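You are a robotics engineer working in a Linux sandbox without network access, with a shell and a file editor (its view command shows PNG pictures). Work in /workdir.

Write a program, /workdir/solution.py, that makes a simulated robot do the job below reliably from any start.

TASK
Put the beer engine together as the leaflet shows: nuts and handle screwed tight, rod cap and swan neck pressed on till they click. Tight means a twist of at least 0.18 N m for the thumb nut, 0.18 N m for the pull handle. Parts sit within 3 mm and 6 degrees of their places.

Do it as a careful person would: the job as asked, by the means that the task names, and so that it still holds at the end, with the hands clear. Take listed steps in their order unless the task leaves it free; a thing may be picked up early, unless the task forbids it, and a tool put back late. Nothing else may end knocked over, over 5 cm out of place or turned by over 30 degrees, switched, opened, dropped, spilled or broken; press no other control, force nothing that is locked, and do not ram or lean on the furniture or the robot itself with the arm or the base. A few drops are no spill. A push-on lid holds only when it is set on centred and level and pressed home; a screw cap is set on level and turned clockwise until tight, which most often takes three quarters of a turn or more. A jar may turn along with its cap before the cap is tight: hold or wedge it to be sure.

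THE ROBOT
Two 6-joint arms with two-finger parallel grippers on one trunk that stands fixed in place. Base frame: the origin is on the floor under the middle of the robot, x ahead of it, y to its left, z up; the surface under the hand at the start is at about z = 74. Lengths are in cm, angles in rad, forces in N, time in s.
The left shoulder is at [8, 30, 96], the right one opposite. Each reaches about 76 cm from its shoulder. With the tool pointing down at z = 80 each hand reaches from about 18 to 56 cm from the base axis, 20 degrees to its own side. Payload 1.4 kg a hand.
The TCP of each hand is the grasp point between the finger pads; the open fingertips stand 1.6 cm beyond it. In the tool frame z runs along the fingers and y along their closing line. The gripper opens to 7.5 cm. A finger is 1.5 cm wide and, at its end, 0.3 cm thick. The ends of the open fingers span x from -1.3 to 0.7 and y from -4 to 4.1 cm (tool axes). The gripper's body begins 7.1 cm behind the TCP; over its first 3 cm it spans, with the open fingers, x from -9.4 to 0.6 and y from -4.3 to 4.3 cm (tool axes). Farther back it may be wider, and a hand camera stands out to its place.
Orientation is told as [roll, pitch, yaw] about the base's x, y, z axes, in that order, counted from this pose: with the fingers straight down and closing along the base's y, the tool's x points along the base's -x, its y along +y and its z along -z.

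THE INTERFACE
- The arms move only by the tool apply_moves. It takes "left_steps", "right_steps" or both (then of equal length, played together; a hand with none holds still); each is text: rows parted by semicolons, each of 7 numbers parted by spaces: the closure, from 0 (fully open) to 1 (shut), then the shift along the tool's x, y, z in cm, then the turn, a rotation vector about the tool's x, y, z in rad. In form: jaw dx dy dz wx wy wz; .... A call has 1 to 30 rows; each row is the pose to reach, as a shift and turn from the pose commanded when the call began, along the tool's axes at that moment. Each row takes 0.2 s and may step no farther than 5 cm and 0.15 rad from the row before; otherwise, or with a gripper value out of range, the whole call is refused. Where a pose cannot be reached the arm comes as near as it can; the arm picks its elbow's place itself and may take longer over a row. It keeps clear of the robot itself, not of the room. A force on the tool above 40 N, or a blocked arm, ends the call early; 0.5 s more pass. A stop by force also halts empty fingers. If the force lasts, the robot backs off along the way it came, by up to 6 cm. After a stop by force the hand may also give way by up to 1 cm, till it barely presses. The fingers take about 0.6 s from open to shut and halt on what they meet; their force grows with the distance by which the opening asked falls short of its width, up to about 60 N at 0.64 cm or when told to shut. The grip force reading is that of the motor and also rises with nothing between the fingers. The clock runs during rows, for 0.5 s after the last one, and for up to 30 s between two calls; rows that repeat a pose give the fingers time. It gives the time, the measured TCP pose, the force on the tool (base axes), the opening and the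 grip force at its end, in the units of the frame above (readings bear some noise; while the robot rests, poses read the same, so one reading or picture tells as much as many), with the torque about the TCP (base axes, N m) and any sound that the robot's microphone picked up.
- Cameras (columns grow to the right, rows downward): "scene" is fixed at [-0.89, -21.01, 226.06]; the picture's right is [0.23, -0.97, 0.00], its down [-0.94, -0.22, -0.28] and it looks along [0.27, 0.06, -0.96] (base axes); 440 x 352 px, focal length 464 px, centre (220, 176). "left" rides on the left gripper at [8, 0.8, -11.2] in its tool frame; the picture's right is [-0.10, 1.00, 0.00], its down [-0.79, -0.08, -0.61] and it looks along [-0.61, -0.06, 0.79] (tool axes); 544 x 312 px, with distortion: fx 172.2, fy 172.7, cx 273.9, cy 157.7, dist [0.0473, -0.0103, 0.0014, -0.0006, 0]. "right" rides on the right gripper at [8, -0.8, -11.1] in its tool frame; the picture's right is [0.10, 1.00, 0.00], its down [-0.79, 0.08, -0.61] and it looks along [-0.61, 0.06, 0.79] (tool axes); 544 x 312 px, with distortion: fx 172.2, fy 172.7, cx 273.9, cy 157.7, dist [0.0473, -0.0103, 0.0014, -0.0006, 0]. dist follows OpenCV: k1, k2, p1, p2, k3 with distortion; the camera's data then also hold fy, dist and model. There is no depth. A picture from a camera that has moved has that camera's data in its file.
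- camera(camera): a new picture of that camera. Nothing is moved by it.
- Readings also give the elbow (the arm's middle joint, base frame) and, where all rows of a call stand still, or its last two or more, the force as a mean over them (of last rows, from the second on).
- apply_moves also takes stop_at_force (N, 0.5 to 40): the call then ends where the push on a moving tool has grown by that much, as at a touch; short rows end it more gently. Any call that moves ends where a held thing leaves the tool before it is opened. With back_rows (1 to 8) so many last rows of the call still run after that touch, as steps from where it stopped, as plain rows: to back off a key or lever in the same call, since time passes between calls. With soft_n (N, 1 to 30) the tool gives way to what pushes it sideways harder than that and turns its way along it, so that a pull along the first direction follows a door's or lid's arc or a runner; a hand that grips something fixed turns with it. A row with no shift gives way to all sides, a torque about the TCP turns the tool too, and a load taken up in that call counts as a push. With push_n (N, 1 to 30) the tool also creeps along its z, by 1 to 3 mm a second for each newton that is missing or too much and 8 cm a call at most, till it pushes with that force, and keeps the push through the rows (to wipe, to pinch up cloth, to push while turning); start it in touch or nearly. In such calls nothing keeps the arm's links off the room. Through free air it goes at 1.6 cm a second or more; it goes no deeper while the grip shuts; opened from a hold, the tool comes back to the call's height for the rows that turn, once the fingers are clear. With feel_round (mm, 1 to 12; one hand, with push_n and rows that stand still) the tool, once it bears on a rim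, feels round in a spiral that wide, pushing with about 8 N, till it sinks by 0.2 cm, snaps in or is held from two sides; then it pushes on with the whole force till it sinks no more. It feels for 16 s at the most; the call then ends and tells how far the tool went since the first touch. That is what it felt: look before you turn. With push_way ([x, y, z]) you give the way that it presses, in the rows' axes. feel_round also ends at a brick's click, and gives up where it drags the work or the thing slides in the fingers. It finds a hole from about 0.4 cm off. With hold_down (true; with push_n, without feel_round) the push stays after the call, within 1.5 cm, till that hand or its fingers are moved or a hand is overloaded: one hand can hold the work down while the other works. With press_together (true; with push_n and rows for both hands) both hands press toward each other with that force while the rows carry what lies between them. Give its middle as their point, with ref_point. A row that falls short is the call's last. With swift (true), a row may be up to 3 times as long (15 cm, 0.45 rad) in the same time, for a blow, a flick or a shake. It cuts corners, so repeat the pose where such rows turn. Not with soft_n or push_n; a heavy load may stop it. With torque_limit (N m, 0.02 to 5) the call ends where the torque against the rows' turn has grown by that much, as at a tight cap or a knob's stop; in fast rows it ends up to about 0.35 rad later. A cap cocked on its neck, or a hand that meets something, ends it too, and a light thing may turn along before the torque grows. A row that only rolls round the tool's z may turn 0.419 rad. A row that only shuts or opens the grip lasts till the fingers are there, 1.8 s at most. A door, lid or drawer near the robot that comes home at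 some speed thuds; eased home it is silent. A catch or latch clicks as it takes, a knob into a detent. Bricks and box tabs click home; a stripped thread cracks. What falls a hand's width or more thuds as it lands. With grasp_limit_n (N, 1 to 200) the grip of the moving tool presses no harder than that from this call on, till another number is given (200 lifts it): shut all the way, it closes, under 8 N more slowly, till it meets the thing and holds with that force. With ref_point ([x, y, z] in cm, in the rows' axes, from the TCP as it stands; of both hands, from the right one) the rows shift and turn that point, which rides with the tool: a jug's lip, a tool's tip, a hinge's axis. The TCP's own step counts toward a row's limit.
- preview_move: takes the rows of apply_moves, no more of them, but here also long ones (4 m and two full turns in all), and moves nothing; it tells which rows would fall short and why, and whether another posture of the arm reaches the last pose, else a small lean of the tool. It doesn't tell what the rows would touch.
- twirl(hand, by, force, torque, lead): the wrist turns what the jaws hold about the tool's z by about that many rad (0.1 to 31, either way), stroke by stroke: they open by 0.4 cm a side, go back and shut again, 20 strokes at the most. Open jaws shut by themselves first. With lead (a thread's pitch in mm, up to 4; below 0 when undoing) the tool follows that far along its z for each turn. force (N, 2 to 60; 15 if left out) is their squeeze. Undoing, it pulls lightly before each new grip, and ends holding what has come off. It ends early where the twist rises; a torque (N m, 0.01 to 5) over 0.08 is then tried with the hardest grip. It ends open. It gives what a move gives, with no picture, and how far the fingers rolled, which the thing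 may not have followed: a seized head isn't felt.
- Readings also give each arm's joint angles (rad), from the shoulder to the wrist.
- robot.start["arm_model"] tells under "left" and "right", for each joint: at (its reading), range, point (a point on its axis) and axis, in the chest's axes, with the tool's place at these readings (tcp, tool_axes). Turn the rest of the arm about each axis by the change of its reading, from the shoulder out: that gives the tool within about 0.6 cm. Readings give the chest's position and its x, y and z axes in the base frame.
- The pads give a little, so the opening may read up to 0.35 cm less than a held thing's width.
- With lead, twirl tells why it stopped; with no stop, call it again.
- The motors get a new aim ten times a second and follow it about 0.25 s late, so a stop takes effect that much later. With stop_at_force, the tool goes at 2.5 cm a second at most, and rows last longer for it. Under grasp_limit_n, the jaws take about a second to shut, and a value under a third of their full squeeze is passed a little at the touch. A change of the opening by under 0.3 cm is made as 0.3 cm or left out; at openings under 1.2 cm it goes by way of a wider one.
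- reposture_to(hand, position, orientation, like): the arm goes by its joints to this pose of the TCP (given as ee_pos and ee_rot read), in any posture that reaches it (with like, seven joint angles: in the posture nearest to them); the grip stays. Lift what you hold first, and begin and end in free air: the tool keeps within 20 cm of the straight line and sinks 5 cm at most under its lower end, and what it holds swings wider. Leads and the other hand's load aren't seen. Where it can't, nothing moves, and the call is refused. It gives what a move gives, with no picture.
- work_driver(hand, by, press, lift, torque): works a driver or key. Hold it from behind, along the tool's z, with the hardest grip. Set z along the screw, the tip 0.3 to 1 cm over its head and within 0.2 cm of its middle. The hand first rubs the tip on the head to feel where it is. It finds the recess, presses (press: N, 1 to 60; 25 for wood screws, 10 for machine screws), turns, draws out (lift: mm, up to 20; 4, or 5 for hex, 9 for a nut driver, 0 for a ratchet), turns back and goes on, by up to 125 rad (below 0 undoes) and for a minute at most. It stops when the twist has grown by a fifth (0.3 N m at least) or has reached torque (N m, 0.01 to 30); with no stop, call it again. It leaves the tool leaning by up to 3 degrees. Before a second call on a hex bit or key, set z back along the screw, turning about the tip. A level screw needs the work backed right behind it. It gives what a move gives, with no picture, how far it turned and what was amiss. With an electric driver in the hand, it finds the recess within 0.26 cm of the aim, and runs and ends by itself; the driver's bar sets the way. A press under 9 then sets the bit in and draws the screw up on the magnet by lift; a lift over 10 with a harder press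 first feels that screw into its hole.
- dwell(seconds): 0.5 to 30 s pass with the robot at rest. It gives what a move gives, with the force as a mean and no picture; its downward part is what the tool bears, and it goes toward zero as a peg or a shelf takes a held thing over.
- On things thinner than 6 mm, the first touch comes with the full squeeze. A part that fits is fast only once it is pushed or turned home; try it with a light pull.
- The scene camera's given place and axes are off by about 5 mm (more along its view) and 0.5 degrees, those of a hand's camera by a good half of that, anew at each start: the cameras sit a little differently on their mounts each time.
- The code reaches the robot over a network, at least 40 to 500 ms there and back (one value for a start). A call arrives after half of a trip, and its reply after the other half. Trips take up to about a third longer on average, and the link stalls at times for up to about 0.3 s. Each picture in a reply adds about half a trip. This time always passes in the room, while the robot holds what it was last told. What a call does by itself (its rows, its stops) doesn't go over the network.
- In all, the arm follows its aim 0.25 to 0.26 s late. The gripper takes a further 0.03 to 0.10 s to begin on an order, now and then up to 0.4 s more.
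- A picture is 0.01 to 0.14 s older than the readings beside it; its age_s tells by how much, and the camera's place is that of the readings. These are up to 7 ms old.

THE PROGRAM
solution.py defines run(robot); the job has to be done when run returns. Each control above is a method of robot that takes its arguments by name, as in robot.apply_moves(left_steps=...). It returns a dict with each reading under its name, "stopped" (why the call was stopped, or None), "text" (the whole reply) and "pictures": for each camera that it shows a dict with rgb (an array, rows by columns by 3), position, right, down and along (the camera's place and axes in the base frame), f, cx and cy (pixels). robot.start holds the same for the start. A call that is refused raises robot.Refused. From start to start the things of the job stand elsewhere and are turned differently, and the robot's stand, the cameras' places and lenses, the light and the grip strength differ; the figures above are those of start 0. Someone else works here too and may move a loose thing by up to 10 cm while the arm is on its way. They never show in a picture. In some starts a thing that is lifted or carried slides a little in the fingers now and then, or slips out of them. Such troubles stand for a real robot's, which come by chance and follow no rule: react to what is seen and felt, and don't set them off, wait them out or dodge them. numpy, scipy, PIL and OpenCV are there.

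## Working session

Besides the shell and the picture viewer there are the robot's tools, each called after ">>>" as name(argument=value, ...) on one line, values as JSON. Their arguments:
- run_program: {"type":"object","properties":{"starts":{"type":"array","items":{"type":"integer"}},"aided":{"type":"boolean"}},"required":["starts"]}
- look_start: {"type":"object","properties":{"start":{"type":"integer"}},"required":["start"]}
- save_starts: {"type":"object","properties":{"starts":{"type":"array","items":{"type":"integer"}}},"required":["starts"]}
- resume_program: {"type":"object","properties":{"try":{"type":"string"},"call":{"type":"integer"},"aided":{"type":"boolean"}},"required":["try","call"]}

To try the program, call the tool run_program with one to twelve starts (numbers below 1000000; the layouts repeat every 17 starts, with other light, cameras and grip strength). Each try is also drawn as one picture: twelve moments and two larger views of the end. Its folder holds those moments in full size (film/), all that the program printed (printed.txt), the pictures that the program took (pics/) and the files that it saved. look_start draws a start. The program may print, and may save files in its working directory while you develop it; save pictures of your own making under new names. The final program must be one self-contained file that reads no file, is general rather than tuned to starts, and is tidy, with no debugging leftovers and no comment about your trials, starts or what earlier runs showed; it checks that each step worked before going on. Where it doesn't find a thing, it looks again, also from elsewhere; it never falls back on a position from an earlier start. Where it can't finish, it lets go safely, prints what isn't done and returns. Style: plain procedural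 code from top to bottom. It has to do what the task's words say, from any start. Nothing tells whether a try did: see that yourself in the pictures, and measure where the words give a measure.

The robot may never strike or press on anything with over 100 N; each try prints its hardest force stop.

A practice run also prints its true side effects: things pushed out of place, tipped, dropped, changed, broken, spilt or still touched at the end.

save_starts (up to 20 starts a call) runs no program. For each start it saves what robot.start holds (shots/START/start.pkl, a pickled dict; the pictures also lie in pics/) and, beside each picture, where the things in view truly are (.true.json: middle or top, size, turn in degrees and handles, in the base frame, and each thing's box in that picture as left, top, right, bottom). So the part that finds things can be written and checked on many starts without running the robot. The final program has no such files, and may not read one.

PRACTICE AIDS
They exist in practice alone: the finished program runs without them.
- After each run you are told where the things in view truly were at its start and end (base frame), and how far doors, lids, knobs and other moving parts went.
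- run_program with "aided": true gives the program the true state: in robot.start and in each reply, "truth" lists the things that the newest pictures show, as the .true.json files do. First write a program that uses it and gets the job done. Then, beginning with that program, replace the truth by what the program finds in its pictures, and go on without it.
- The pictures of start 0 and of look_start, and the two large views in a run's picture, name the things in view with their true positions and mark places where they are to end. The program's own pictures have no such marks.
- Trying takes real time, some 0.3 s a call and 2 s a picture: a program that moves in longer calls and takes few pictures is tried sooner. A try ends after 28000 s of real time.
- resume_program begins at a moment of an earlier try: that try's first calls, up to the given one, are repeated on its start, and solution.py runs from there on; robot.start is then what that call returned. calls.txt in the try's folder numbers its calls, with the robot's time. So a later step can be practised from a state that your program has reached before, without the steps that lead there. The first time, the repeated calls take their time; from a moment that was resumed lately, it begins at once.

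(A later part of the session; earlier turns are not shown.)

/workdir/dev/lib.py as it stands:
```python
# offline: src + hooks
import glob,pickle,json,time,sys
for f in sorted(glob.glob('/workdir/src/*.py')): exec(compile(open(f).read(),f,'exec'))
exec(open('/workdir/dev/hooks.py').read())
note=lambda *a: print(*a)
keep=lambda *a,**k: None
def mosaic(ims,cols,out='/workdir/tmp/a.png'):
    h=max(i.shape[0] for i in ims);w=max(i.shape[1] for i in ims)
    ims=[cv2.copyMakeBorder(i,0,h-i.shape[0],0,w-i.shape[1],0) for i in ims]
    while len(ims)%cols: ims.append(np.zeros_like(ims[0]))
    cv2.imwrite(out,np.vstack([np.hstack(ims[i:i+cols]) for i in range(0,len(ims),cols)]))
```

```bash
cd /workdir && cat src/80_handle.py src/85_seat.py
```

```text
# ---------------------------------------------------------------- taking and carrying parts

CAMERA_PLAY = np.array([0.12, 0.12, 0.12, 0.004, 0.004, 0.004])
SLID_PLAY = np.array([0.45, 0.08, 0.45, 0.03, 0.15, 0.03])
SEATED_PLAY = np.array([0.08, 0.08, 0.08, 0.006, 0.006, 0.015])


def centre_of(part):
    return pose(carry(part.T, [part.kind.middle])[0])


def sight(view, part, least, *plays):
    """Finds a resting part within the first play, or clearly better within another. A small miss is mostly the arm's own."""
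    fits = [fit([(view, cover(view, part))], part.shape, part.T, centre_of(part), play, 5, True) for play in plays]
    found = clearly_best(fits, 0.14)
    if found.count > 20 and found.score * faintness(found, part.shape) < least * 0.6 ** part.doubts:
        part.doubts += 1
        raise Trouble(f"the {part.name} is not where it was")
    back = pose((carry(part.T, [part.kind.middle]) - carry(found.T, [part.kind.middle]))[0] * (0.7, 0.7, 1))
    part.T, view.T, view.arm.stand = back @ found.T, back @ view.T, back @ view.arm.stand
    return found


def close_in(arm, part, T, step):
    """Glides the open hand toward a part. It has to meet nothing, though a touch is borne the more grips have failed."""
    glide(arm, T, step)
    if length(arm.force * (0.6, 0.6, 1)) > 7 + 3 * len(part.failures):
        raise Trouble(f"the hand met something on its way to the {part.name}")


def wrong_end(part, move):
    """The poppet's ends look alike, but its knob is thicker than its stem, so the opening tells which one is held."""
    return part.name == "inlet poppet" and move.width < 2 and (move.arm.width + 0.095 > 1.2) != (move.width > 1.2)


def take(part, move):
    """Looks at a part, grips it as planned and lifts it, unless it proves to lie the other way round."""
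    arm, wide = move.arm, min(move.width + 1.4, OPEN)
    arm.stand, relative = arm.base, inverse(part.T) @ move.take
    before = pose(move.approach) @ move.take
    above = pose([(*(back * move.approach[:2]), up) for up in (7, 5, 3, 0) for back in (0, 0.6, 1.2)]) @ before
    travel(arm, above[np.argmax(ease(arm, above, wide, obstacles(), 1.5) > 0.5)], wide)
    found = sight(look(arm), part, 0.18, (0.7, 0.7, 0.3, part.lean, part.lean, 0.1))
    before = pose(move.approach) @ part.T @ relative
    travel(arm, before)
    settle(arm, before, 0.2, 1)
    found = sight(look(arm), part, 0.15, np.hstack([found.play, 0.06 * np.eye(6, 3)]), (0.7, 0.7, 0.08, 0, 0, 0.03))
    arm.way_back = move.approach
    close = pose(0.2 * move.approach) @ part.T @ relative
    close_in(arm, part, close, 0.9)
    learn_lag(arm, close, 0.7)
    sight(look(arm), part, 0.05, np.hstack([found.play, 0.04 * np.eye(6, 3)]))
    goal = part.T @ relative
    close_in(arm, part, goal, 0.3)
    settle(arm, goal, 0.15, 1)
    for squeeze in (6, part.kind.squeeze):
        set_jaws(arm, 0, grasp_limit_n=squeeze)
    if not -0.45 < arm.width - move.width < 0.25:
        raise Trouble(f"the hand shut to {arm.width} cm on the {part.name}")
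    if wrong_end(part, move):
        part.T = part.T @ pose(2 * part.kind.middle) @ spin(EX, np.pi)
        return free_hand(arm)
    arm.load, part.in_hand, part.move, move.held = part, inverse(move.G), move, arm.width
    arm.way_back = part.lift
    glide(arm, pose(part.lift) @ goal, 1.2)
    arm.way_back, part.lift, part.lean, part.doubts = None, 2.5 * EZ, 0.008, 0


def holds(arm):
    return arm.load is not None and arm.width > min(0.5 * arm.load.move.held, 0.4)


def grip_play(part):
    """How a held part may sit off its place in the hand; a small one is hardly turned by its weight."""
    lever = length(carry(part.in_hand, part.shape.edges[:, :3])[:, ::2]).max()
    roll = np.r_[0, 0, 0, 0.05 * (part.move.width in part.kind.rolls) * part.in_hand[:3, 2]]
    return np.linalg.cholesky(np.diag([0.15, 0.04, 0.15, 0.012, 0.005 * (lever + 1), 0.012]) ** 2 + np.outer(roll, roll))


def find_in_hand(part, views, give, expected, rivals=()):
    """Fits the held part to views. It is taken to have slid, to a rival pose or another, only where that suits them clearly better."""
    sights, tool = [(view, cover(view, part)) for view in views], views[0].tool
    fits = [fit(sights, part.shape, T, tool, give * grip_play(part), 4, True) for T in (tool @ part.in_hand, *rivals)]
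    found = clearly_best(fits, 0.08 if len(views) == 1 else 0)
    for margin in (0.13, 0.04, 0.04) * int(found.score < expected):
        slid = fit(sights, part.shape, found.T, tool, np.hstack([np.diag(SLID_PLAY), grip_play(part)]), 8, True)
        found = clearly_best([found, slid], margin / len(views))
        if found is not slid:
            break
    part.T, part.in_hand, part.score = found.T, inverse(tool) @ found.T, found.score
    return found


def held_grips(part):
    """The grip on a held part as it was measured and on the way to the planned one, and how much each counts."""
    return between(inverse(part.in_hand), part.move.G, np.linspace(0, 1, 4)), np.full(4, part.move.width), 0.2 ** np.arange(4)


def check_grip(arm):
    if not holds(arm):
        raise Trouble(f"the {arm.load.name} slipped out of the hand")


def check_load(arm):
    """Finds how the part truly sits in the hand: as it was gripped, as it was last seen or, if it is long, lower down."""
    check_grip(arm)
    part, view = arm.load, look(arm)
    last, part.in_hand = part.in_hand, inverse(part.move.G)
    lower = pose(np.outer(np.arange(1.3, 0.2 * part.kind.span[2], 1.2), -EZ)) @ view.tool @ part.in_hand
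    find_in_hand(part, [view], 1, 0.25, [view.tool @ last, *lower])


def check_room(arm, tool):
    """The body of the hand has to keep clear at the pose, however the part has come to sit in it."""
    body = arm.balls[:, 2] < -3
    if gaps(obstacles(), carry(tool[None], jaw_balls(arm, arm.width)[body]), arm.balls[body, 3])[0] < -0.25:
        arm.load.sure = False
        raise Trouble(f"the {arm.load.name} has turned in the hand")


def locate(view, play, *without):
    """Corrects where a view was taken from by the engine in it, without play as a new sighting; tells whether it could."""
    camera = sight_engine(view) if play is None else None
    hiding, body = landmark(view, *without)
    for doubt in [2.5 * CAMERA_PLAY] if play is None else [play, 2.5 * play]:
        if camera is None:
            found = fit([(view, hiding)], body, world.engine, pose(view.tool[:3, 3]), doubt, 4)
            camera = world.engine @ inverse(found.T) @ view.T if found.score > 0.27 and found.count > 50 else None
    if camera is not None:
        view.T, view.tool = camera, camera @ inverse(view.arm.mount)
        view.hands[0] = view.hands[0][0], view.tool
    return camera is not None


def seat_sights(views, part):
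    """The views that can be located by the engine, or else all of them, each with the solids that may hide a part in it."""
    return [(view, cover(view, part)) for view in [view for view in views if locate(view, CAMERA_PLAY, part)] or views]


def find_hand(arm, play, *without):
    """Corrects where a hand is by the engine in a new picture of its camera."""
    view = look(arm)
    locate(view, play, *without)
    arm.stand = view.tool @ inverse(now(arm)) @ arm.stand


def measure(arm, support=None, afresh=False, bearing=False):
    """Finds both hands, the held part and what it is to sit on, all against the engine, in two new pictures.

    A hand that bears on something bends away from its readings, so its calibration stays as it is.
    """
    check_grip(arm)
    part, views = arm.load, [look(arm), look(other(arm))]
    locate(views[0], None if afresh else CAMERA_PLAY * (1, 1, 2.5 if bearing else 1, 1, 1, 1) * (1 + arm.bearing / 20))
    if afresh:
        locate(views[1], None)
    views[1].hands[1] = views[0].hands[0]
    as_gripped = [views[0].tool @ inverse(part.move.G)] * int(pace(inverse(part.in_hand), part.move.G) > 1)
    find_in_hand(part, views, 1.4 if afresh or bearing else 0.7, 1 if afresh else 0.8 * part.score, as_gripped)
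    frame = pose(part.T[:3, 3])

    def play(slot, T, doubt):
        out = np.zeros((6, 28))
        out[:, 6 * slot:6 * slot + 6] = untwist(inverse(frame) @ moved(frame, T, 1e-3 * doubt.T)).T / 1e-3
        return out

    cameras = [play(slot, view.tool, 0.5 * np.diag(CAMERA_PLAY)) for slot, view in enumerate(views)]
    bodies = [(part, cameras[0] + play(2, views[0].tool, 0.6 * grip_play(part)))]
    if support:
        bodies.append((support, play(3, centre_of(support), np.diag(SEATED_PLAY))))
    pairs, columns = [], iter(np.eye(28)[24:])
    for view, camera in zip(views, cameras):
        pairs.append((view, *landmark(view, support), world.engine, -camera))
        for thing, own in bodies:
            shown = view, cover(view, thing), thing.shape, thing.T
            pairs.append((*shown, own - camera + np.outer(ray_play(*shown, frame), next(columns))))
    found = refine(pairs, frame, np.zeros(28), (2.5, 1.6, 1.4))
    for view, camera in zip(views, cameras):
        view.tool = moved(view.tool, frame, camera @ found.x)
        view.T = view.tool @ view.arm.mount
        if not bearing:
            view.arm.stand = view.tool @ inverse(now(view.arm)) @ view.arm.stand
    for thing, own in bodies:
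        thing.T = moved(thing.T, frame, own @ found.x)
    part.in_hand, side = inverse(views[0].tool) @ part.T, len(bodies) + 2
    part.sure = found.scores[side] > 0.13 or found.counts[side] < 25
    found.views = views
    return found


def put_down(part, move):
    """Sets the held part on the table and lets go."""
    arm, goal = move.arm, move.place @ inverse(part.in_hand)
    check_room(arm, goal)
    travel(arm, shift(z=2) @ goal)
    glide(arm, shift(z=0.5) @ goal)
    settle(arm, shift(z=0.5) @ goal, 0.12, 1)
    glide(arm, shift(z=-0.1) @ goal, 0.3)
    let_go(arm, move, 1.2)
    part.T = move.place


def lay_aside(part, move):
    """Puts the held part on the table, wherever the present grip allows: as it rests by itself, or as nearly so as can be."""
    check_load(move.arm)
    G, widths = inverse(part.in_hand)[None], np.array([move.width])
    for scatter in (0, 0.1, 0.2, 0.4, 0.6, 1, 2):
        ups = np.repeat(part.kind.rests[:, 2, :3], 3 if scatter else 1, 0)
        places, steady = table_places(part, resting(part.shape, ups + world.chance.normal(0, scatter, ups.shape)))
        score, tools, backs = stands(move.arm, part, shift(z=min(2 * scatter, 0.8)) @ places, G, widths, 2.5 * EZ, 1.2, 3)
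        if score.max() > 0:
            best = np.argmax(score * steady * world.chance.uniform(0.8, 1, score.shape)), 0
            move.place, move.back = tools[best] @ part.in_hand, backs[best]
            return put_down(part, move)
    raise Trouble(f"the {part.name} cannot be put down")


def let_go(arm, move, wider):
    arm.load, arm.way_back = None, move.back
    set_jaws(arm, min(move.width + wider, OPEN))
    back_off(arm)


def back_off(arm):
    """Draws the hand away from what its fingers are round."""
    way, arm.way_back = arm.way_back, None
    if way is not None:
        glide(arm, pose(way) @ now(arm), 1.0)


def free_hand(arm):
    """Draws a hand back from its work, and opens it first unless it holds its part."""
    if arm.load:
        set_jaws(arm, 0)
    if not holds(arm):
        arm.load = None
        if arm.way_back is not None:
            set_jaws(arm, min(arm.width + 0.8, OPEN))
    back_off(arm)
    resync(arm)


# ---------------------------------------------------------------- seating parts

def named(name):
    return next((thing for thing in world.things if thing.name == name), None)


def target(step, move, gap):
    """The pose of the part when it is the gap short of its seat, for one or many gaps."""
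    off = np.zeros(3)
    if step.support and np.max(gap) > step.guided:
        off = (carry(step.support.T, [step.mate]) - carry(world.engine @ step.support.seat, [step.mate]))[0] * (1, 1, 0)
    return pose(off + move.aside + np.multiply.outer(gap, way_out(step))) @ move.place


def hold_at(arm, place):
    """The tool pose that puts the held part at a pose."""
    return place @ inverse(arm.load.in_hand)


def gap_of(step, move, T=None):
    """How far a pose of the part is from the seat; without a pose, by the arm's readings."""
    T = now(move.arm) @ move.arm.load.in_hand if T is None else T
    return (T - move.place)[:3, 3] @ way_out(step)


def choose_stand(part, step, move):
    """Picks how the hand will stand at the seat, by how the part truly sits in it."""
    G, widths, worth = held_grips(part)
    score, tools, backs = seat_stands(move.arm, part, step, G, widths)
    score *= worth * (length((G - G[0])[:, :3, 3]) < 0.5) * (pace(G, G[0]) < 4)
    if score.max() <= 0:
        raise Trouble(f"the {part.name} sits badly in the hand")
    best = np.unravel_index(score.argmax(), score.shape)
    move.place, move.back, move.aside = tools[best] @ inverse(G[best[1]]), backs[best], np.zeros(3)


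def find_from_outside(arm, places, busy):
    """Corrects where a hand is whose own camera misses the engine, by two views of its load from the other hand."""
    part, watcher, views, tool = arm.load, other(arm), [], now(arm)
    for second in (True, False):
        post_watcher(watcher, part, places, busy, second)
        views.append(look(watcher))
    if all([locate(view, None) for view in views]):
        sights, play = [(view, cover(view, part)) for view in views], np.hstack([0.4 * np.eye(6, 3), grip_play(part)])
        found = fit(sights, part.shape, tool @ part.in_hand, tool, play, 8, True)
        if found.scores.min() > 0.15:
            arm.stand = moved(arm.stand, tool, play[:, :3] @ found.x[:3])


def bring(part, step, move):
    """Carries the part to before its seat and posts the other hand as a watcher."""
    arm, first = move.arm, step.entries[0]
    check_load(arm)
    arm.stand = arm.base
    choose_stand(part, step, move)
    hovers = first + np.array([1.5, 1.2, 0.9, 0.6])
    hover = hovers[np.argmax(slack(arm, angles(arm, hold_at(arm, target(step, move, hovers)))) > 0.02)]
    places = target(step, move, [first, 0, hover])
    tools = hold_at(arm, places)
    travel(arm, tools[2])
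    swept = [turned(tools[1], places[1], angle) for angle in np.arange(1, step.sweep, 5) * 5 * DEG]
    busy = [*tools, pose(move.back) @ tools[1], *swept]
    post_watcher(other(arm), part, places[:2], busy)
    check_load(arm)
    if measure(arm, step.support, afresh=True).counts[0] < 100:
        check_load(arm)
        find_from_outside(arm, places[:2], busy)
        measure(arm, step.support, afresh=True)
    move.in_hand = part.in_hand


def line_up(step, move, gap, within=0.12, rounds=3):
    """Brings the held part straight before its seat, by what both cameras show.

    It always comes in along the way to the seat, so that the joints' friction acts as it will further on.
    """
    arm = move.arm
    for gain in (0.9, 0.6, 0.6, 0.6)[:rounds]:
        goals = hold_at(arm, target(step, move, gap + np.array([0.4, 0.25, 0.1, 0])))
        send(arm, np.concatenate([straight(now(arm), goals[0], 0.8), goals]))
        learn_lag(arm, goals[-1], gain)
        measure(arm, step.support)
        error = miss(arm.load.T, target(step, move, gap))
        if length(np.cross(error[:3], way_out(step))) < within and length(error[3:]) < 0.025:
            return


def advance(step, move, gap, most):
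    """Moves the held part along its way until the readings put it at the gap, or the most force does not move it.

    A part that sticks is moved on by force, as aiming far ahead of it would bend the wrist and cock the part.
    """
    arm, way = move.arm, -way_out(step)
    (soft, strength), here = softness(arm, way), gap_of(step, move)
    told, bearing, force, gone = here, arm.bearing, arm.bearing, 0.3
    while here > gap + 0.08 and not world.clicked:
        goal = max(here - np.clip(0.25 + gone, 0.25, 0.7), gap)
        limit = max(min(most, strength) - (here - goal) / soft, 0)
        force, rows = min(force, limit), int(abs(told - goal) / 0.16) + 2
        send(arm, hold_at(arm, target(step, move, np.linspace(told, goal, rows)[1:])),
             np.outer(np.linspace(bearing, force, rows)[1:], way))
        gone, here, told, bearing = here - gap_of(step, move), gap_of(step, move), goal, force
        if gone < 0.08 and force > limit - 1:
            return
        force = max(force + 0.8 * (here - goal) / soft + 2.3 * (gone < 0.08), 0)


def seen_gap(part, step, move):
    """Measures the gap in new pictures, as the readings miss how the arm bends and the part slides under a push."""
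    measure(move.arm, step.support, bearing=True)
    if length(np.cross((part.T - move.place)[:3, 3], way_out(step))) > 1.2 and not world.clicked:
        raise Trouble(f"the {part.name} has gone past its seat")
    return gap_of(step, move, part.T)


def enter(part, step, move, entry):
    """Tries with light touches, on a spiral round the aim, until the part has found the hole or peg at this gap."""
    pitch = 0.07 + 0.035 * any(failed is move for failed in part.failures)
    for attempt in range(14):
        move.aside = (world.engine @ step.seat @ spin(EZ, 2.4 * attempt))[:3, 0] * pitch * (np.sign(attempt) + np.sqrt(attempt))
        line_up(step, move, entry + 0.3, rounds=2 if attempt else 3)
        if pace(inverse(part.in_hand), inverse(move.in_hand)) > 3.5:
            raise Trouble(f"the {part.name} has turned in the hand")
        check_room(move.arm, hold_at(move.arm, move.place))
        for most in (7 + attempt / 4, 14, 21, 28)[:4 if step.tight else 2]:
            advance(step, move, max(entry - 0.9, -0.15), most)
            gap = seen_gap(part, step, move)
            if gap < max(entry - 0.5, step.home) or world.clicked:
                return gap
            if gap > entry - 0.25:
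                break
        if attempt > 3 and not part.sure:
            break
    raise Trouble(f"the {part.name} does not find its way in")


def insert(part, step, move):
    """Leads the part past each place where it has to enter, and on till it is home; gives the gap that is left."""
    move.arm.way_back = (step.entries[0] + 1) * way_out(step)
    gap = enter(part, step, move, step.entries[0])
    for entry in step.entries[1:]:
        advance(step, move, entry + 0.7, 10)
        gap = enter(part, step, move, entry)
    for most in (10, 18, 26, 26, 32, 32)[:6 if step.tight else 3]:
        if not world.clicked and (gap > step.home * (0.65 if step.tight else 1) or most == 10 and step.finish is release):
            with suppress(Trouble):
                advance(step, move, gap_of(step, move) - max(gap, 0) - (0.8 if step.tight else 0.3), most)
            gap = seen_gap(part, step, move)
    if gap > step.home + 0.5 * step.pressed and not world.clicked:
        raise Trouble(f"the {part.name} does not go home")
    return gap


def check_seat(part, stuck=(), rise=0.5):
    """Finds a part that was let go at its seat with both cameras. It may be in one of the stuck poses, or askew and risen."""
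    sights = seat_sights([look(arm) for arm in world.arms], part)
    fits = [fit(sights, part.shape, T, T @ pose(part.kind.middle), (0.12, 0.12, 0.22, 0.03, 0.03, 0.03), 5, True)
            for T in part.T @ [np.eye(4), *stuck]]
    askew = fit(sights, part.shape, part.T, part.T, (0.25, 0.25, rise, 0.13, 0.13, 0.06), 8, True)
    found = clearly_best([clearly_best(fits, 0.05), askew], 0.18)
    part.T = found.T
    return found
```

```bash
cd /workdir && cat src/86_finish.py src/88_steps.py src/90_main.py
```

```text
# ---------------------------------------------------------------- making parts fast

PITCH, STROKE_LOSS, LOOSE, TIGHT = 0.1, 6 * DEG, 0.12, 0.3


def release(part, step, move):
    """Eases the push on a seated part, all but a little on a tight one, and lets go of it."""
    glide(move.arm, hold_at(move.arm, target(step, move, gap_of(step, move, part.T) - 0.3 * step.tight)))
    let_go(move.arm, move, step.wider)


def lodge(part, step, move):
    """Slides a leaning part's low side against its stops, so that its high side will fall in, and lets go of it."""
    lean = move.place[:3, 2] - way_out(step)
    move.aside = move.aside + 0.45 * lean / max(length(lean), 0.08)
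    release(part, step, move)


def hook(part, step, move):
    """Draws the ring's low side against the boss, lowers its high side past the boss's rim and lets it fall."""
    arm, drawn = move.arm, pose(-0.28 * unit(move.place[:3, 2] * (1, 1, 0))) @ move.place
    level = pose(drawn[:3, 3] - 0.3 * EZ, upright_to(drawn[:3, 2]).T @ drawn[:3, :3])
    tools = hold_at(arm, between(drawn, level, np.linspace(0, 0.85, 6)))
    free = np.cumprod(ease(arm, shift(z=0.6) @ tools, move.width + step.wider, obstacles()) > 0)
    send(arm, np.concatenate([straight(now(arm), tools[0], 0.1), tools[:free.sum()]]))
    let_go(arm, move, step.wider)


def tamp(part):
    """Strokes the ring's high side down with the shut fingers, best laid across its wall, for as long as it sits askew."""
    arm, seat = part.move.arm, world.engine @ part.seat
    aside, swing, tilt = (a.ravel() * DEG for a in np.meshgrid(range(-40, 41, 10), range(0, 360, 15), range(10, 70, 5)))
    for out in (2.82, 2.72, 2.9):
        part.T = seat
        off, part.T = inverse(seat) @ check_seat(part).T, seat
        if off[2, 3] < 0.3 and off[2, 2] > np.cos(6 * DEG) or length(off[:2, 3]) > 0.8:
            return
        tips = pose(np.outer(0.3 * np.maximum(np.sin(swing), 0), EY)) @ pose([[(0, out, 3.4)], [(0, out, 2.7)], [(0, out + 0.1, 1)]])
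        strokes = (seat @ spin(EZ, np.arctan2(off[0, 2], -off[1, 2]) + aside) @ tips
                   @ spin(EZ, swing) @ spin(EY, -tilt) @ pose(axes=DOWN) @ shift(-0.47, 0, -1.55))
        score = np.min([ease(arm, shift(z=0.1) @ tools, 0, obstacles(part), 0.35) for tools in strokes], 0)
        if score.max() <= 0:
            break
        above, near, down = strokes[:, np.argmax(score * np.cos(aside) * (1.3 + np.sin(swing)))]
        set_jaws(arm, 0)
        travel(arm, above)
        arm.way_back = 2.5 * EZ
        find_hand(arm, CAMERA_PLAY, part)
        glide(arm, near, 0.3)
        learn_lag(arm, near, 0.7)
        send(arm, between(near, down, np.linspace(0, 1, 12)), np.outer(np.maximum(np.linspace(-2, 3, 12), 0), -EZ))
        back_off(arm)
    part.doubts += 1


def press(part, step, move):
    """Presses the held part on, straight and ever harder, until it clicks. The wrist may give out at the hardest pushes."""
    arm, way, across = move.arm, -way_out(step), np.zeros(3)
    goal = hold_at(arm, target(step, move, gap_of(step, move, part.T) - 0.2))
    for force in range(11, 39, 3):
        if not world.clicked:
            with suppress(Trouble):
                send(arm, [goal] * 2, force * way + across)
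                across += 0.5 * (arm.force - (arm.force @ way) * way)
    if not world.clicked:
        raise Trouble(f"the {part.name} does not click")
    seen_gap(part, step, move)
    release(part, step, move)


def hand_at(move, angle):
    """The tool round a threaded part, after one or many clockwise turns."""
    return turned(move.place @ shift(z=0.15) @ move.G, move.place, angle)


def turning_arc(part, move):
    """The turns between which the open hand keeps clear."""
    turns = np.arange(-10, 76, 2.5) * DEG
    free = ease(move.arm, hand_at(move, turns), move.width + 0.7, obstacles(part))
    blocked = free < min(0.45, 0.8 * free[4])
    turns = turns[~blocked & (np.cumsum(blocked) == np.cumsum(blocked)[4])]
    return turns[0], max(turns[-1], turns[0] + 12 * DEG)


def start_thread(part, step, move):
    """Sets the held part on its thread, gives it a first turn and opens the hand round it."""
    arm = move.arm
    advance(step, move, gap_of(step, move) - 0.5, 8)
    tool = hold_at(arm, target(step, move, seen_gap(part, step, move)))
    move.place, move.held = target(step, move, 0), max(arm.width, move.held - 0.1)
    arm.load, arm.way_back = None, move.back
    send(arm, turned(tool, move.place, np.arange(0, turning_arc(part, move)[1], 4 * DEG)))
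    set_jaws(arm, move.width + 0.6)


def wind(part, move, way):
    """Turns a part by about this way down its thread, in light strokes; ends open."""
    sense, angle = np.sign(way), abs(way) / PITCH * 2 * np.pi
    start, end = turning_arc(part, move)[::int(sense)]
    count = int(angle / (abs(end - start) - STROKE_LOSS)) + 1
    forth = np.linspace(start, start + sense * (angle / count + STROKE_LOSS), int(abs(end - start) / 0.14) + 2)
    stroke = np.r_[forth[-2::-1], start - 0.01 * sense, forth[1:], forth[-1] + 0.01 * sense]
    wide, shut = 1 - (move.width + 0.6) / OPEN, 1 - (move.held - 0.17) / OPEN
    jaws, each = np.r_[[wide] * (len(forth) - 1), [shut] * len(forth), wide], max(30 // len(stroke), 1)
    glide(move.arm, hand_at(move, forth[-1]))
    for done in range(0, count, each):
        repeats = min(each, count - done)
        send(move.arm, hand_at(move, np.tile(stroke, repeats)), jaws=np.tile(jaws, repeats), grasp_limit_n=200)
        learn_lag(move.arm, hand_at(move, stroke[-1]), 0.3)
    part.T = shift(z=-way) @ part.T


def thread_gap(part, move):
    """How far a part on its thread still is from its seat."""
    found = check_seat(part, rise=0.2)
    off = inverse(move.place) @ found.T
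    if found.score < 0.08 or length(off[:2, 3]) > 0.6 or off[2, 2] < np.cos(9 * DEG):
        raise Trouble(f"the {part.name} is not on its thread")
    part.T = move.place @ shift(z=off[2, 3])
    return off[2, 3]


def run_down(part, move):
    """Turns a part down its thread until it is nearly seated."""
    gap = thread_gap(part, move)
    for _ in range(int(gap / 0.15) + 3):
        way = min(gap - LOOSE, 0.2)
        if way > 0.025:
            wind(part, move, way)
            gap = (gap - way + thread_gap(part, move)) / 2
    if gap > LOOSE + 0.2:
        part.doubts += 1
        raise Trouble(f"the {part.name} does not run down its thread")


def tighten(part, move, torque):
    """Turns a part with the hardest grip until it stands up to the torque right at the start of a stroke."""
    arm, (start, end) = move.arm, turning_arc(part, move)
    for _ in range(int(25 / (end - start)) + 3):
        glide(arm, hand_at(move, start))
        settle(arm, hand_at(move, start), 0.1, 1)
        set_jaws(arm, 0, grasp_limit_n=200)
        if arm.width < move.held - 0.5:
            raise Trouble(f"the hand missed the {part.name}")
        before = now(arm)
        tight = (send(arm, hand_at(move, start + np.arange(1, 6) * 1.2 * DEG), torque_limit=torque)["stopped"]
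                 or send(arm, hand_at(move, np.arange(start + 7 * DEG, end, 2 * DEG)[:30]), torque_limit=0.8 * torque)["stopped"]
                 and abs(miss(before, now(arm))[5]) < 10 * DEG)
        set_jaws(arm, move.width + 0.6)
        if tight:
            return
    raise Trouble(f"the {part.name} does not get tight")


def leave(move):
    """Takes the open hand off a threaded part."""
    glide(move.arm, hand_at(move, 0))
    back_off(move.arm)
    resync(move.arm)


def reach_for(part, move):
    """Brings the open hand back round a threaded part, and the other hand to where it sees it."""
    arm, tool = move.arm, hand_at(move, 0)
    arm.stand = arm.base
    travel(arm, pose(move.back) @ tool, min(move.width + 0.8, OPEN))
    post_watcher(other(arm), part, part.T[None], [*hand_at(move, np.linspace(*turning_arc(part, move), 4)), now(arm)])
    arm.way_back = move.back
    for share, play in ((0.4, None), (0, CAMERA_PLAY)):
        find_hand(arm, play, part)
        glide(arm, pose(share * move.back) @ tool, 0.7)
        learn_lag(arm, pose(share * move.back) @ tool, 0.7)


def screw(part, torque=0):
    """Runs a part down its thread, and tightens it if a torque is given; ends with the hand round it."""
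    if part.move.arm.way_back is None:
        reach_for(part, part.move)
    run_down(part, part.move)
    if torque:
        tighten(part, part.move, torque)


def screw_loosely(part):
    """Runs the first nut down to just above the head, which it would lever up if it bore on it alone."""
    screw(part)
    head = named("cylinder head")
    dip, head.T = -(inverse(world.engine) @ check_seat(head).T)[2, 1], world.engine @ head.seat
    if dip > 1.5 * DEG:
        wind(part, part.move, -0.8 * dip - 0.05)
    leave(part.move)


def screw_pair(part):
    """Makes the second nut snug, then tightens the first and the second in turn."""
    first = next(thing for thing in world.things if thing.name == part.name and thing is not part)
    for nut, torque in ((part, 0.4 * TIGHT), (first, TIGHT), (part, TIGHT)):
        screw(nut, torque)
        leave(nut.move)


def screw_tight(part):
    screw(part, TIGHT)
    leave(part.move)


def spout_angle(part):
    """How far the swan neck is turned on its seat, by pictures from several sides."""
    part.T = seat = world.engine @ part.seat
    part.T = fit(seat_sights(close_views(part), part), part.shape, seat, seat, (0.06, 0.06, 0.1, 0.008, 0.008, 0.08), 8, True).T
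    return heading(inverse(seat) @ part.T)


def check_spout(part):
    """A swan neck that has clicked does not turn, so it has to come off again if it points the wrong way."""
    if abs(spout_angle(part)) > 3.2 * DEG:
        part.doubts += 2
        raise Trouble(f"the {part.name} points past the drip catcher")


# ---------------------------------------------------------------- the leaflet's steps

def new_step(name, seat, entries, home=0.25, finish=release, fasten=None, wider=0.7, on=None, mate=None, guided=-9,
             leans=np.eye(4)[None], tight=False, foot=(0, 0)):
    """A step puts a part on its seat, a pose in the engine frame, coming in along the seat's z.

    Entries are the distances from the seat at which it has to find a hole or a peg, and it is home when
    it is that near. Where it goes onto another part, the mate is the point of that part which it meets,
    and which guides it down to the given distance. A tight part may need a firm push all the way. A part
    with a broad foot, given by its half sizes, may get stuck with one edge up.
    """
    stuck = [] if finish is start_thread else [*pose(on_axis(0.6, 1.2))]
    stuck += [shift(z=entries[0] / 2) @ spin(axis, side * entries[0] / 2 / half)
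              for axis, half in zip((EY, EX), foot) if half for side in (-1, 1)]
    return SimpleNamespace(name=name, seat=seat, entries=entries, home=home, finish=finish, fasten=fasten, wider=wider,
                           on=on, mate=mate, guided=guided, leans=leans, tight=tight, pressed=finish is press,
                           foot=foot, stuck=stuck, sweep=16 if finish is start_thread else 1)


def hinged(*degrees):
    """Leans about a part's near edge."""
    return shift(y=-2.8) @ spin(EX, np.array(degrees) * DEG) @ shift(y=2.8)


STEPS = [
    new_step("sealing ring", shift(z=2.07), [0.45], 0.3, hook, tamp, wider=0.9,
             leans=np.concatenate([ROUND[::4] @ shift(0, -0.2, 1.45) @ spin(EX, lean * DEG) for lean in (7, 13)])),
    new_step("inlet poppet", shift(z=2.5), [1.02], wider=0.6),
    new_step("pump cylinder", shift(z=2.57), [0.95], wider=0.8),
    new_step("piston", shift(z=3.78), [6.3], 0.35, wider=0.8, on="pump cylinder", mate=(0, 0, 7.5), tight=True),
    new_step("cylinder head", shift(z=9.76), [6.0, 2.49], wider=0.8),
    new_step("thumb nut", shift(0, STUD, 11.31), [1.3], 0.95, start_thread, screw_loosely),
    new_step("thumb nut", shift(0, -STUD, 11.31), [1.3], 0.95, start_thread, screw_pair),
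    new_step("gland bush", shift(z=10.32), [5.48, 3.18, 0.98], on="piston", mate=(0, 0, 11), guided=1.8, tight=True),
    new_step("rocker arm", shift(POST, 0, 13.56), [2.35], 0.3),
    new_step("rod cap", shift(z=14.62), [1.2], 0.8, press, on="piston", mate=(0, 0, 11.9)),
    new_step("pivot pin", shift(POST, 2.39, 14.74) @ SIDEWAYS, [4.45], tight=True),
    new_step("drip catcher", shift(-11.2, 0.04, 2.07), [0.62], 0.25, lodge, leans=hinged(0, 5, 10, 15, 20), foot=(5, 2.8)),
    new_step("swan neck", shift(OUTLET, 0, 10.76), [1.57], 0.3, press, check_spout, wider=0.8,
             on="cylinder head", mate=(OUTLET, 0, 2.5)),
    new_step("pump clip", shift(POST, 0, 15.91), [2.78, 1.14], 0.35, on="rocker arm", mate=(0, 0, 3.5),
             leans=np.concatenate([hinged(0, 3) @ spin(EZ, yaw * DEG) for yaw in (-3, 0, 3)])),
    new_step("pull handle", shift(POST, 0, 17.2), [1.49], 0.92, start_thread, screw_tight, on="rocker arm", mate=(0, 0, 5)),
]


# ---------------------------------------------------------------- the job

def fetch(part, step):
    """Takes a part in a grip that can bring it to its seat, putting it down and gripping it anew where needed."""
    for _ in range(5):
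        calibrate()
        move = plan_move(part, step)
        part.failures.append(move)
        take(part, move)
        part.failures.pop()
        if move.arm.load and move.final:
            return
        if move.arm.load:
            check_load(move.arm)
            put_down(part, move)
    raise Trouble(f"no grip brings the {part.name} to its place")


def is_home(step, found):
    """Whether a fit shows a part on its seat. The ring may lean round the boss, as the cylinder pushes it down."""
    off = inverse(world.engine @ step.seat) @ found.T
    leaning = step.fasten is tamp and length(off[:2, 3]) < 0.25 and off[2, 3] < 1.15
    askew = length(untwist(off @ KINDS[step.name].spins)[:, 3:]).min()
    deep = -0.38 < off[2, 3] + np.abs(off[2, :2]) @ step.foot < (step.home + 0.03 if step.tight else 0.38)
    return found.score > 0.1 and (leaning or deep and length(off[:2, 3]) < 0.5 and askew < 9 * DEG)


def find_at_seat(part, step):
    """The best fit, in pictures from near by, of a part that is on its seat or stuck on its way there."""
    part.T = world.engine @ step.seat
    views = [view for view, _ in seat_sights(close_views(part), part)]
    read_colours(views, part)
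    places = part.T @ [*pose(on_axis(*np.arange(0, step.entries[0] + 0.8, 0.6))), *step.stuck[2:]]
    straight_on, askew = (examine(views, part, places, (0.12, 0.12, 0.2, lean, lean, 0.04))[0] for lean in (0.02, 0.12))
    return askew if askew.score > straight_on.score + 0.06 else straight_on


def find_again(part, step):
    """Looks for a part that no hand holds: at its seat if it was last near there, and then all over the table."""
    calibrate()
    last, seat, part.placed = part.T, world.engine @ step.seat, False
    found = find_at_seat(part, step) if length((last - seat)[:3, 3]) < step.entries[0] + 3 else SimpleNamespace(merit=0)
    if found.merit < 0.25:
        views = survey(table_views)
        learn_from(views)
        read_colours(views)
        find_moved(views, part)
        read_colours(views, part)
        look_closer(part, rank(views, part, [*guesses(views, part)] + [last] * (not found.merit)))
        if part.sure and part.merit > 1.3 * found.merit:
            if length((part.T - last)[:3, 3]) > 1.5:
                part.failures, part.lift, part.doubts = [], 2.5 * EZ, 0
            return
    if found.merit < 0.1:
        part.T = last
        raise Trouble(f"the {part.name} is not in sight")
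    off = inverse(seat) @ found.T
    caught = length(off[:2, 3]) < 0.6 and off[2, 3] < 1.2 and (off[2, 2] > np.cos(9 * DEG) or step.fasten is tamp)
    part.placed = (caught and part.doubts < 2 if step.fasten else is_home(step, found)) and world.clicked >= step.pressed
    part.T, part.sure, part.lift, part.lean = found.T, True, (step.entries[0] + 1.5 - off[2, 3]) * way_out(step), 0.04


def recover(part, step):
    """After a mishap, draws the hands back. A part that sits well in the hand gets a second try; any other is looked for."""
    for arm in world.arms:
        if arm.load and world.clicked:
            let_go(arm, part.move, step.wider)
        free_hand(arm)
    if any(arm.load for arm in world.arms):
        part.failures.append(part.move)
        if sum(move is part.move for move in part.failures) > part.sure:
            lay_aside(part, part.move)
            look_closer(part, [SimpleNamespace(T=part.T, merit=1)])
    else:
        for arm in world.arms:
            park(arm)
        find_again(part, step)


def carry_out(step, part):
    """Does one step of the leaflet and checks it, with several attempts. Two looks from near by outweigh a failed check."""
    part.seat, step.support, world.clicked, seen_home = step.seat, named(step.on), False, 0
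    for attempt in range(9):
        try:
            if attempt or not part.sure:
                recover(part, step)
            seen_home = seen_home + 1 if part.placed and not step.fasten else 0
            if not part.placed:
                if not any(arm.load for arm in world.arms):
                    fetch(part, step)
                bring(part, step, part.move)
                insert(part, step, part.move)
                step.finish(part, step, part.move)
                part.placed, part.T = True, part.T if step.fasten else world.engine @ step.seat
            if step.fasten:
                step.fasten(part)
            if seen_home < 2 and not is_home(step, check_seat(part, step.stuck, 0.5 if step.stuck else 0.2)):
                raise Trouble(f"the {part.name} is not on its seat")
            part.T = world.engine @ step.seat
            return
        except MISHAPS as trouble:
            print(f"{step.name}: {trouble}")
    raise Trouble(f"the {step.name} could not be fitted")


def clear_hands():
    """Puts down whatever is still held and takes both arms away."""
    for action in (free_hand, lambda arm: arm.load and lay_aside(arm.load, arm.load.move), park):
        for arm in world.arms:
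            try:
                action(arm)
            except MISHAPS as trouble:
                print(f"clearing the hands: {trouble}")


def begin(robot):
    """Sets up the arms' records and surveys the table, again from elsewhere if something is not found."""
    world.robot, world.chance = robot, np.random.default_rng(0)
    world.arms = [new_arm(side, robot.start) for side in ("left", "right")]
    for _ in range(3):
        try:
            return get_bearings()
        except MISHAPS as trouble:
            print(f"survey: {trouble}")
    raise Trouble("the things were not found")


def run(robot):
    steps = list(STEPS)
    try:
        begin(robot)
        while steps:
            carry_out(steps[0], next(thing for thing in world.things if thing.name == steps[0].name and not thing.placed))
            steps.pop(0)
        print("The beer engine is put together.")
    except Trouble as trouble:
        print(f"Stopped, as {trouble}. Not fitted: {', '.join(step.name for step in steps)}.")
    clear_hands()
```

```bash
cd /workdir && cat tmp/pv.py; echo -----; cat tmp/evk.py; echo -----; cat dev/fake.py; echo ----; cat tmp/f3.py; ls runs | tail -15
```

```text
exec(open('dev/lib.py').read())
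ims=[]
for run in ('99','100','97','88'):
    fs=sorted(glob.glob(f'runs/057_start{run}/ck/*_v_load_pivot*'))[:2]+sorted(glob.glob(f'runs/057_start{run}/ck/*_v_measure_pivot*'))[2:3]
    for k,f in enumerate(fs):
        d=thaw(f); part=d['part']
        for v in d['views']:
            c=project(v,centre_of(part)[None,:3,3])[0]; R=33; S=6
            M=np.array([[S,0,-S*(c[0]-R)],[0,S,-S*(c[1]-R)]]); im=cv2.warpAffine(v.picture['rgb'][:,:,::-1],M,(2*R*S,2*R*S),flags=cv2.INTER_CUBIC)
            im=np.uint8(255*(im/255)**.7)
            for u in seen_edges(v,part.shape,part.T,cover(v,part))[2]@M[:,:2].T+M[:,2]: cv2.circle(im,(int(u[0]),int(u[1])),1,(0,255,0),-1)
            ims.append(im[::-1,::-1][40:-60].copy())
mosaic(ims,4)
-----
# evk.py srcdir out : replays the last check of every step
import glob,pickle,json,time,sys
for f in sorted(glob.glob(sys.argv[1]+'/*.py')): exec(compile(open(f).read(),f,'exec'))
exec(open('/workdir/dev/hooks.py').read())
note=snap=keep=lambda *a,**k: None
out=open(sys.argv[2],'w')
for run in sorted(glob.glob('runs/'+(sys.argv[3] if len(sys.argv)>3 else '05[2-9]_*')))[::-1]:
    L=open(run+'/log.txt').read().split('\n'); k=0
    for l,nx in zip(L,L[1:]):
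        m=re.search(r'STEP (\d+)',l)
        if m: k=int(m[1])
        m=re.match(r'\[(\d+) .*CHECK (.*?) \[',l)
        if not m or not ('STEP' in nx or 'not on its seat' in nx or 'together' in nx or 'DONE' in nx): continue
        step=STEPS[k]
        if step.name!=m[2]: continue
        d=thaw(glob.glob(f'{run}/ck/{int(m[1]):04d}_v_check*')[0]); part,views=d['part'],d['views']
        pics={v.arm.side:v.picture for v in views}
        call=lambda n,camera: {'pictures':pics}
        part.T=world.engine@step.seat
        f=check_seat(part,step.stuck,.5 if step.stuck else .2); off=inverse(world.engine@step.seat)@f.T
        t=[t for t in DEV.last if t['name']==part.name]
        if not t: continue
        t=min(t,key=lambda t: length(t['centre']-centre_of(part)[:3,3]))
        print(json.dumps([run[5:],DEV.n,k,part.name,bool(is_home(step,f)),'not on' in nx,off[:3,3].round(2).tolist(),np.degrees(off[2,:2]).round(1).tolist(),round(f.score,2),t['tilt'],t['centre']]),file=out,flush=True)
-----
# smoke-test robot: goes where it is told, shows a stale picture.  fake(ckpt) -> dict
exec(open("/workdir/dev/lib.py").read())
snap=keep=lambda *a,**k: None
note=lambda *a: print(*a) if not str(a[0]).startswith('  .') else None
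class Fake:
    class Refused(Exception): pass
    def __init__(s,pic): s.pic=pic; s.T={a.side:a.aim for a in world.arms}; s.w={a.side:a.width for a in world.arms}; s.least=0
    def apply_moves(s,**k):
        for side in s.T:
            if side+'_steps' in k:
                r=np.array(k[side+'_steps'].split(';')[-1].split(),float); s.T[side]=s.T[side]@twist(r[1:]); s.w[side]=max(7.5*(1-r[0]),s.least)
        out=dict(stopped=None,text='',t=0)
        for side,T in s.T.items():
            out.update({side+'_ee_pos':T[:3,3],side+'_ee_rot':Rotation.from_matrix(T[:3,:3]@DOWN.T).as_euler('xyz'),side+'_width':s.w[side],side+'_force':[0,0,0],side+'_torque':[0,0,0],side+'_finger_force':0})
        return out
    def camera(s,camera):
        C=s.T[camera]@world.arms[camera=='right'].told
        return dict(pictures={camera:dict(s.pic,position=C[:3,3],right=C[:3,0],down=C[:3,1],along=C[:3,2])})
def fake(pat):
    f=sorted(glob.glob('/workdir/runs/'+pat))[0]
    pic=thaw(sorted(glob.glob(os.path.dirname(f)+'/*_v_check*'))[-1])['views'][0].picture
    d=thaw(f); world.robot=Fake(pic); return d
----
exec(open("/workdir/dev/fake.py").read())
d=fake('056_start96/ck/0122_before_1*'); part=named('inlet poppet'); step=STEPS[1]; step.support=None; world.robot.least=1.04; part.doubts=9
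print(part.T[2,2], centre_of(part)[:3,3]); m=plan_move(part,step); take(part,m); print('taken', m.arm.load, m.arm.width, part.T[2,2], centre_of(part)[:3,3])
m=plan_move(part,step)
d=fake('055_start71/ck/*_before_7*'); part=[t for t in world.things if t.name=='thumb nut'][0]; print(check_seat(part,rise=.2).score)
056_start96
056_start97
056_start99
057_start100
057_start101
057_start85
057_start87
057_start88
057_start90
057_start92
057_start93
057_start94
057_start96
057_start97
057_start99
```

```bash
cd /workdir && cat tmp/ev.py; echo ----; cat tmp/evc.py; df -h . | tail -1
```

```text
# ev.py srcdir out runglob : replays load checks and first measurements of every part, and the final checks
import glob,pickle,json,time,sys
for f in sorted(glob.glob(sys.argv[1]+'/*.py')): exec(compile(open(f).read(),f,'exec'))
exec(open('/workdir/dev/hooks.py').read())
note=snap=keep=lambda *a,**k: None
out=open(sys.argv[2],'w')
for run in sorted(glob.glob('runs/05[2-5]_*'))[::-1]:
    L=open(run+'/log.txt').read().split('\n')
    g=[l for l in L if 'CHECK rod cap' in l or 'CHECK gland' in l or 'CHECK cylinder head' in l or 'CHECK inlet' in l]
    gauge=np.mean([np.array(re.search(r'est-true \[(.*?)\]',l)[1].split(),float) for l in g if 'est-true' in l],0)
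    cks=sorted(glob.glob(run+'/ck/*_v_*'))
    for l in L:
        m=re.match(r'\[(\d+) .*INHAND (.*?) \[(.*?)\] \[(.*?)\]',l)
        if not m: continue
        a,b=np.array(m[3].split(),float),np.array(m[4].split(),float)
        slid=length(a)>.7 or length(b)>6
        if not slid and '055' not in run: continue
        i=cks.index(glob.glob(f'{run}/ck/{int(m[1]):04d}_v_measure*')[0])
        seq=[f for f in cks[i-1:i+3] if ('v_load' in f and f<cks[i] or 'v_measure' in f) and m[2].replace(' ','_') in f]
        st=None; first=True
        for f in seq:
            d=thaw(f); part,views=d['part'],d['views']; arm=views[0].arm; E=world.engine[:3,:3].T
            pics={v.arm.side:v.picture for v in views}
            call=lambda n,camera: {'pictures':pics}
            if st is None: part.in_hand=inverse(part.move.G)
            else: part.in_hand,part.score=st[:2]
            if 'v_load' in f:
                check_load(arm); check_load(arm); st=part.in_hand,part.score; continue
            for a_,s in zip(world.arms,[a.base for a in world.arms] if first else st[2]): a_.stand=s
            r=measure(arm,d['support'],afresh=first,bearing=arm.bearing>0); first=False
            st=part.in_hand,part.score,[a.stand for a in world.arms]
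            t=[t for t in DEV.last if t['name']==part.name]
            if not t: continue
            t=min(t,key=lambda t: length(t['centre']-centre_of(part)[:3,3]))
            print(json.dumps([run[5:],int(m[1]),DEV.n,part.name,bool(slid),(E@(centre_of(part)[:3,3]-t['centre']-gauge)).tolist(),float(np.degrees(np.arccos(min(part.T[2,2],1)))),t['tilt'],r.scores.tolist(),r.counts.tolist()]),file=out,flush=True)
----
import json,sys,numpy as np
D=[[json.loads(l) for l in open(f)] for f in sys.argv[1:]]
n=min(map(len,D)); D=[d[:n] for d in D]
for name in dict.fromkeys(r[3] for r in D[0]):
    s=f'{name:14}'
    for d in D:
        R=[r for r in d if r[3]==name and r[7]<170]; e=np.array([r[5] for r in R]); t=np.array([r[6]-r[7] for r in R])
        sc=np.array([(r[8][1],r[8][len(r[8])//2+1]) for r in R])
        s+=f' | n{len(R)} xy {np.sqrt((e[:,:2]**2).sum(1).mean()):.2f} med {np.median(np.hypot(*e[:,:2].T)):.2f} z {np.sqrt((e[:,2]**2).mean()):.2f} t {np.sqrt((t**2).mean()):.1f} sc {sc[:,0].mean():.2f} {sc[:,1].mean():.2f}'
    print(s.replace('0.','.'))
seen=set()
for rs in zip(*D):
    bad=[np.linalg.norm(r[5])>.6 or abs(r[6]-r[7])>4.5 for r in rs]
    if any(bad) and rs[0][7]<170 and tuple(rs[0][:2]) not in seen:
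        seen.add(tuple(rs[0][:2])); print(rs[0][0].replace('start',''),rs[0][2],rs[0][3],'tt',rs[0][7],*[f'| e{np.linalg.norm(r[5]):.1f} t{r[6]:.0f}' for r in rs])
/dev/vda        252G   43G   40G  52% /
```

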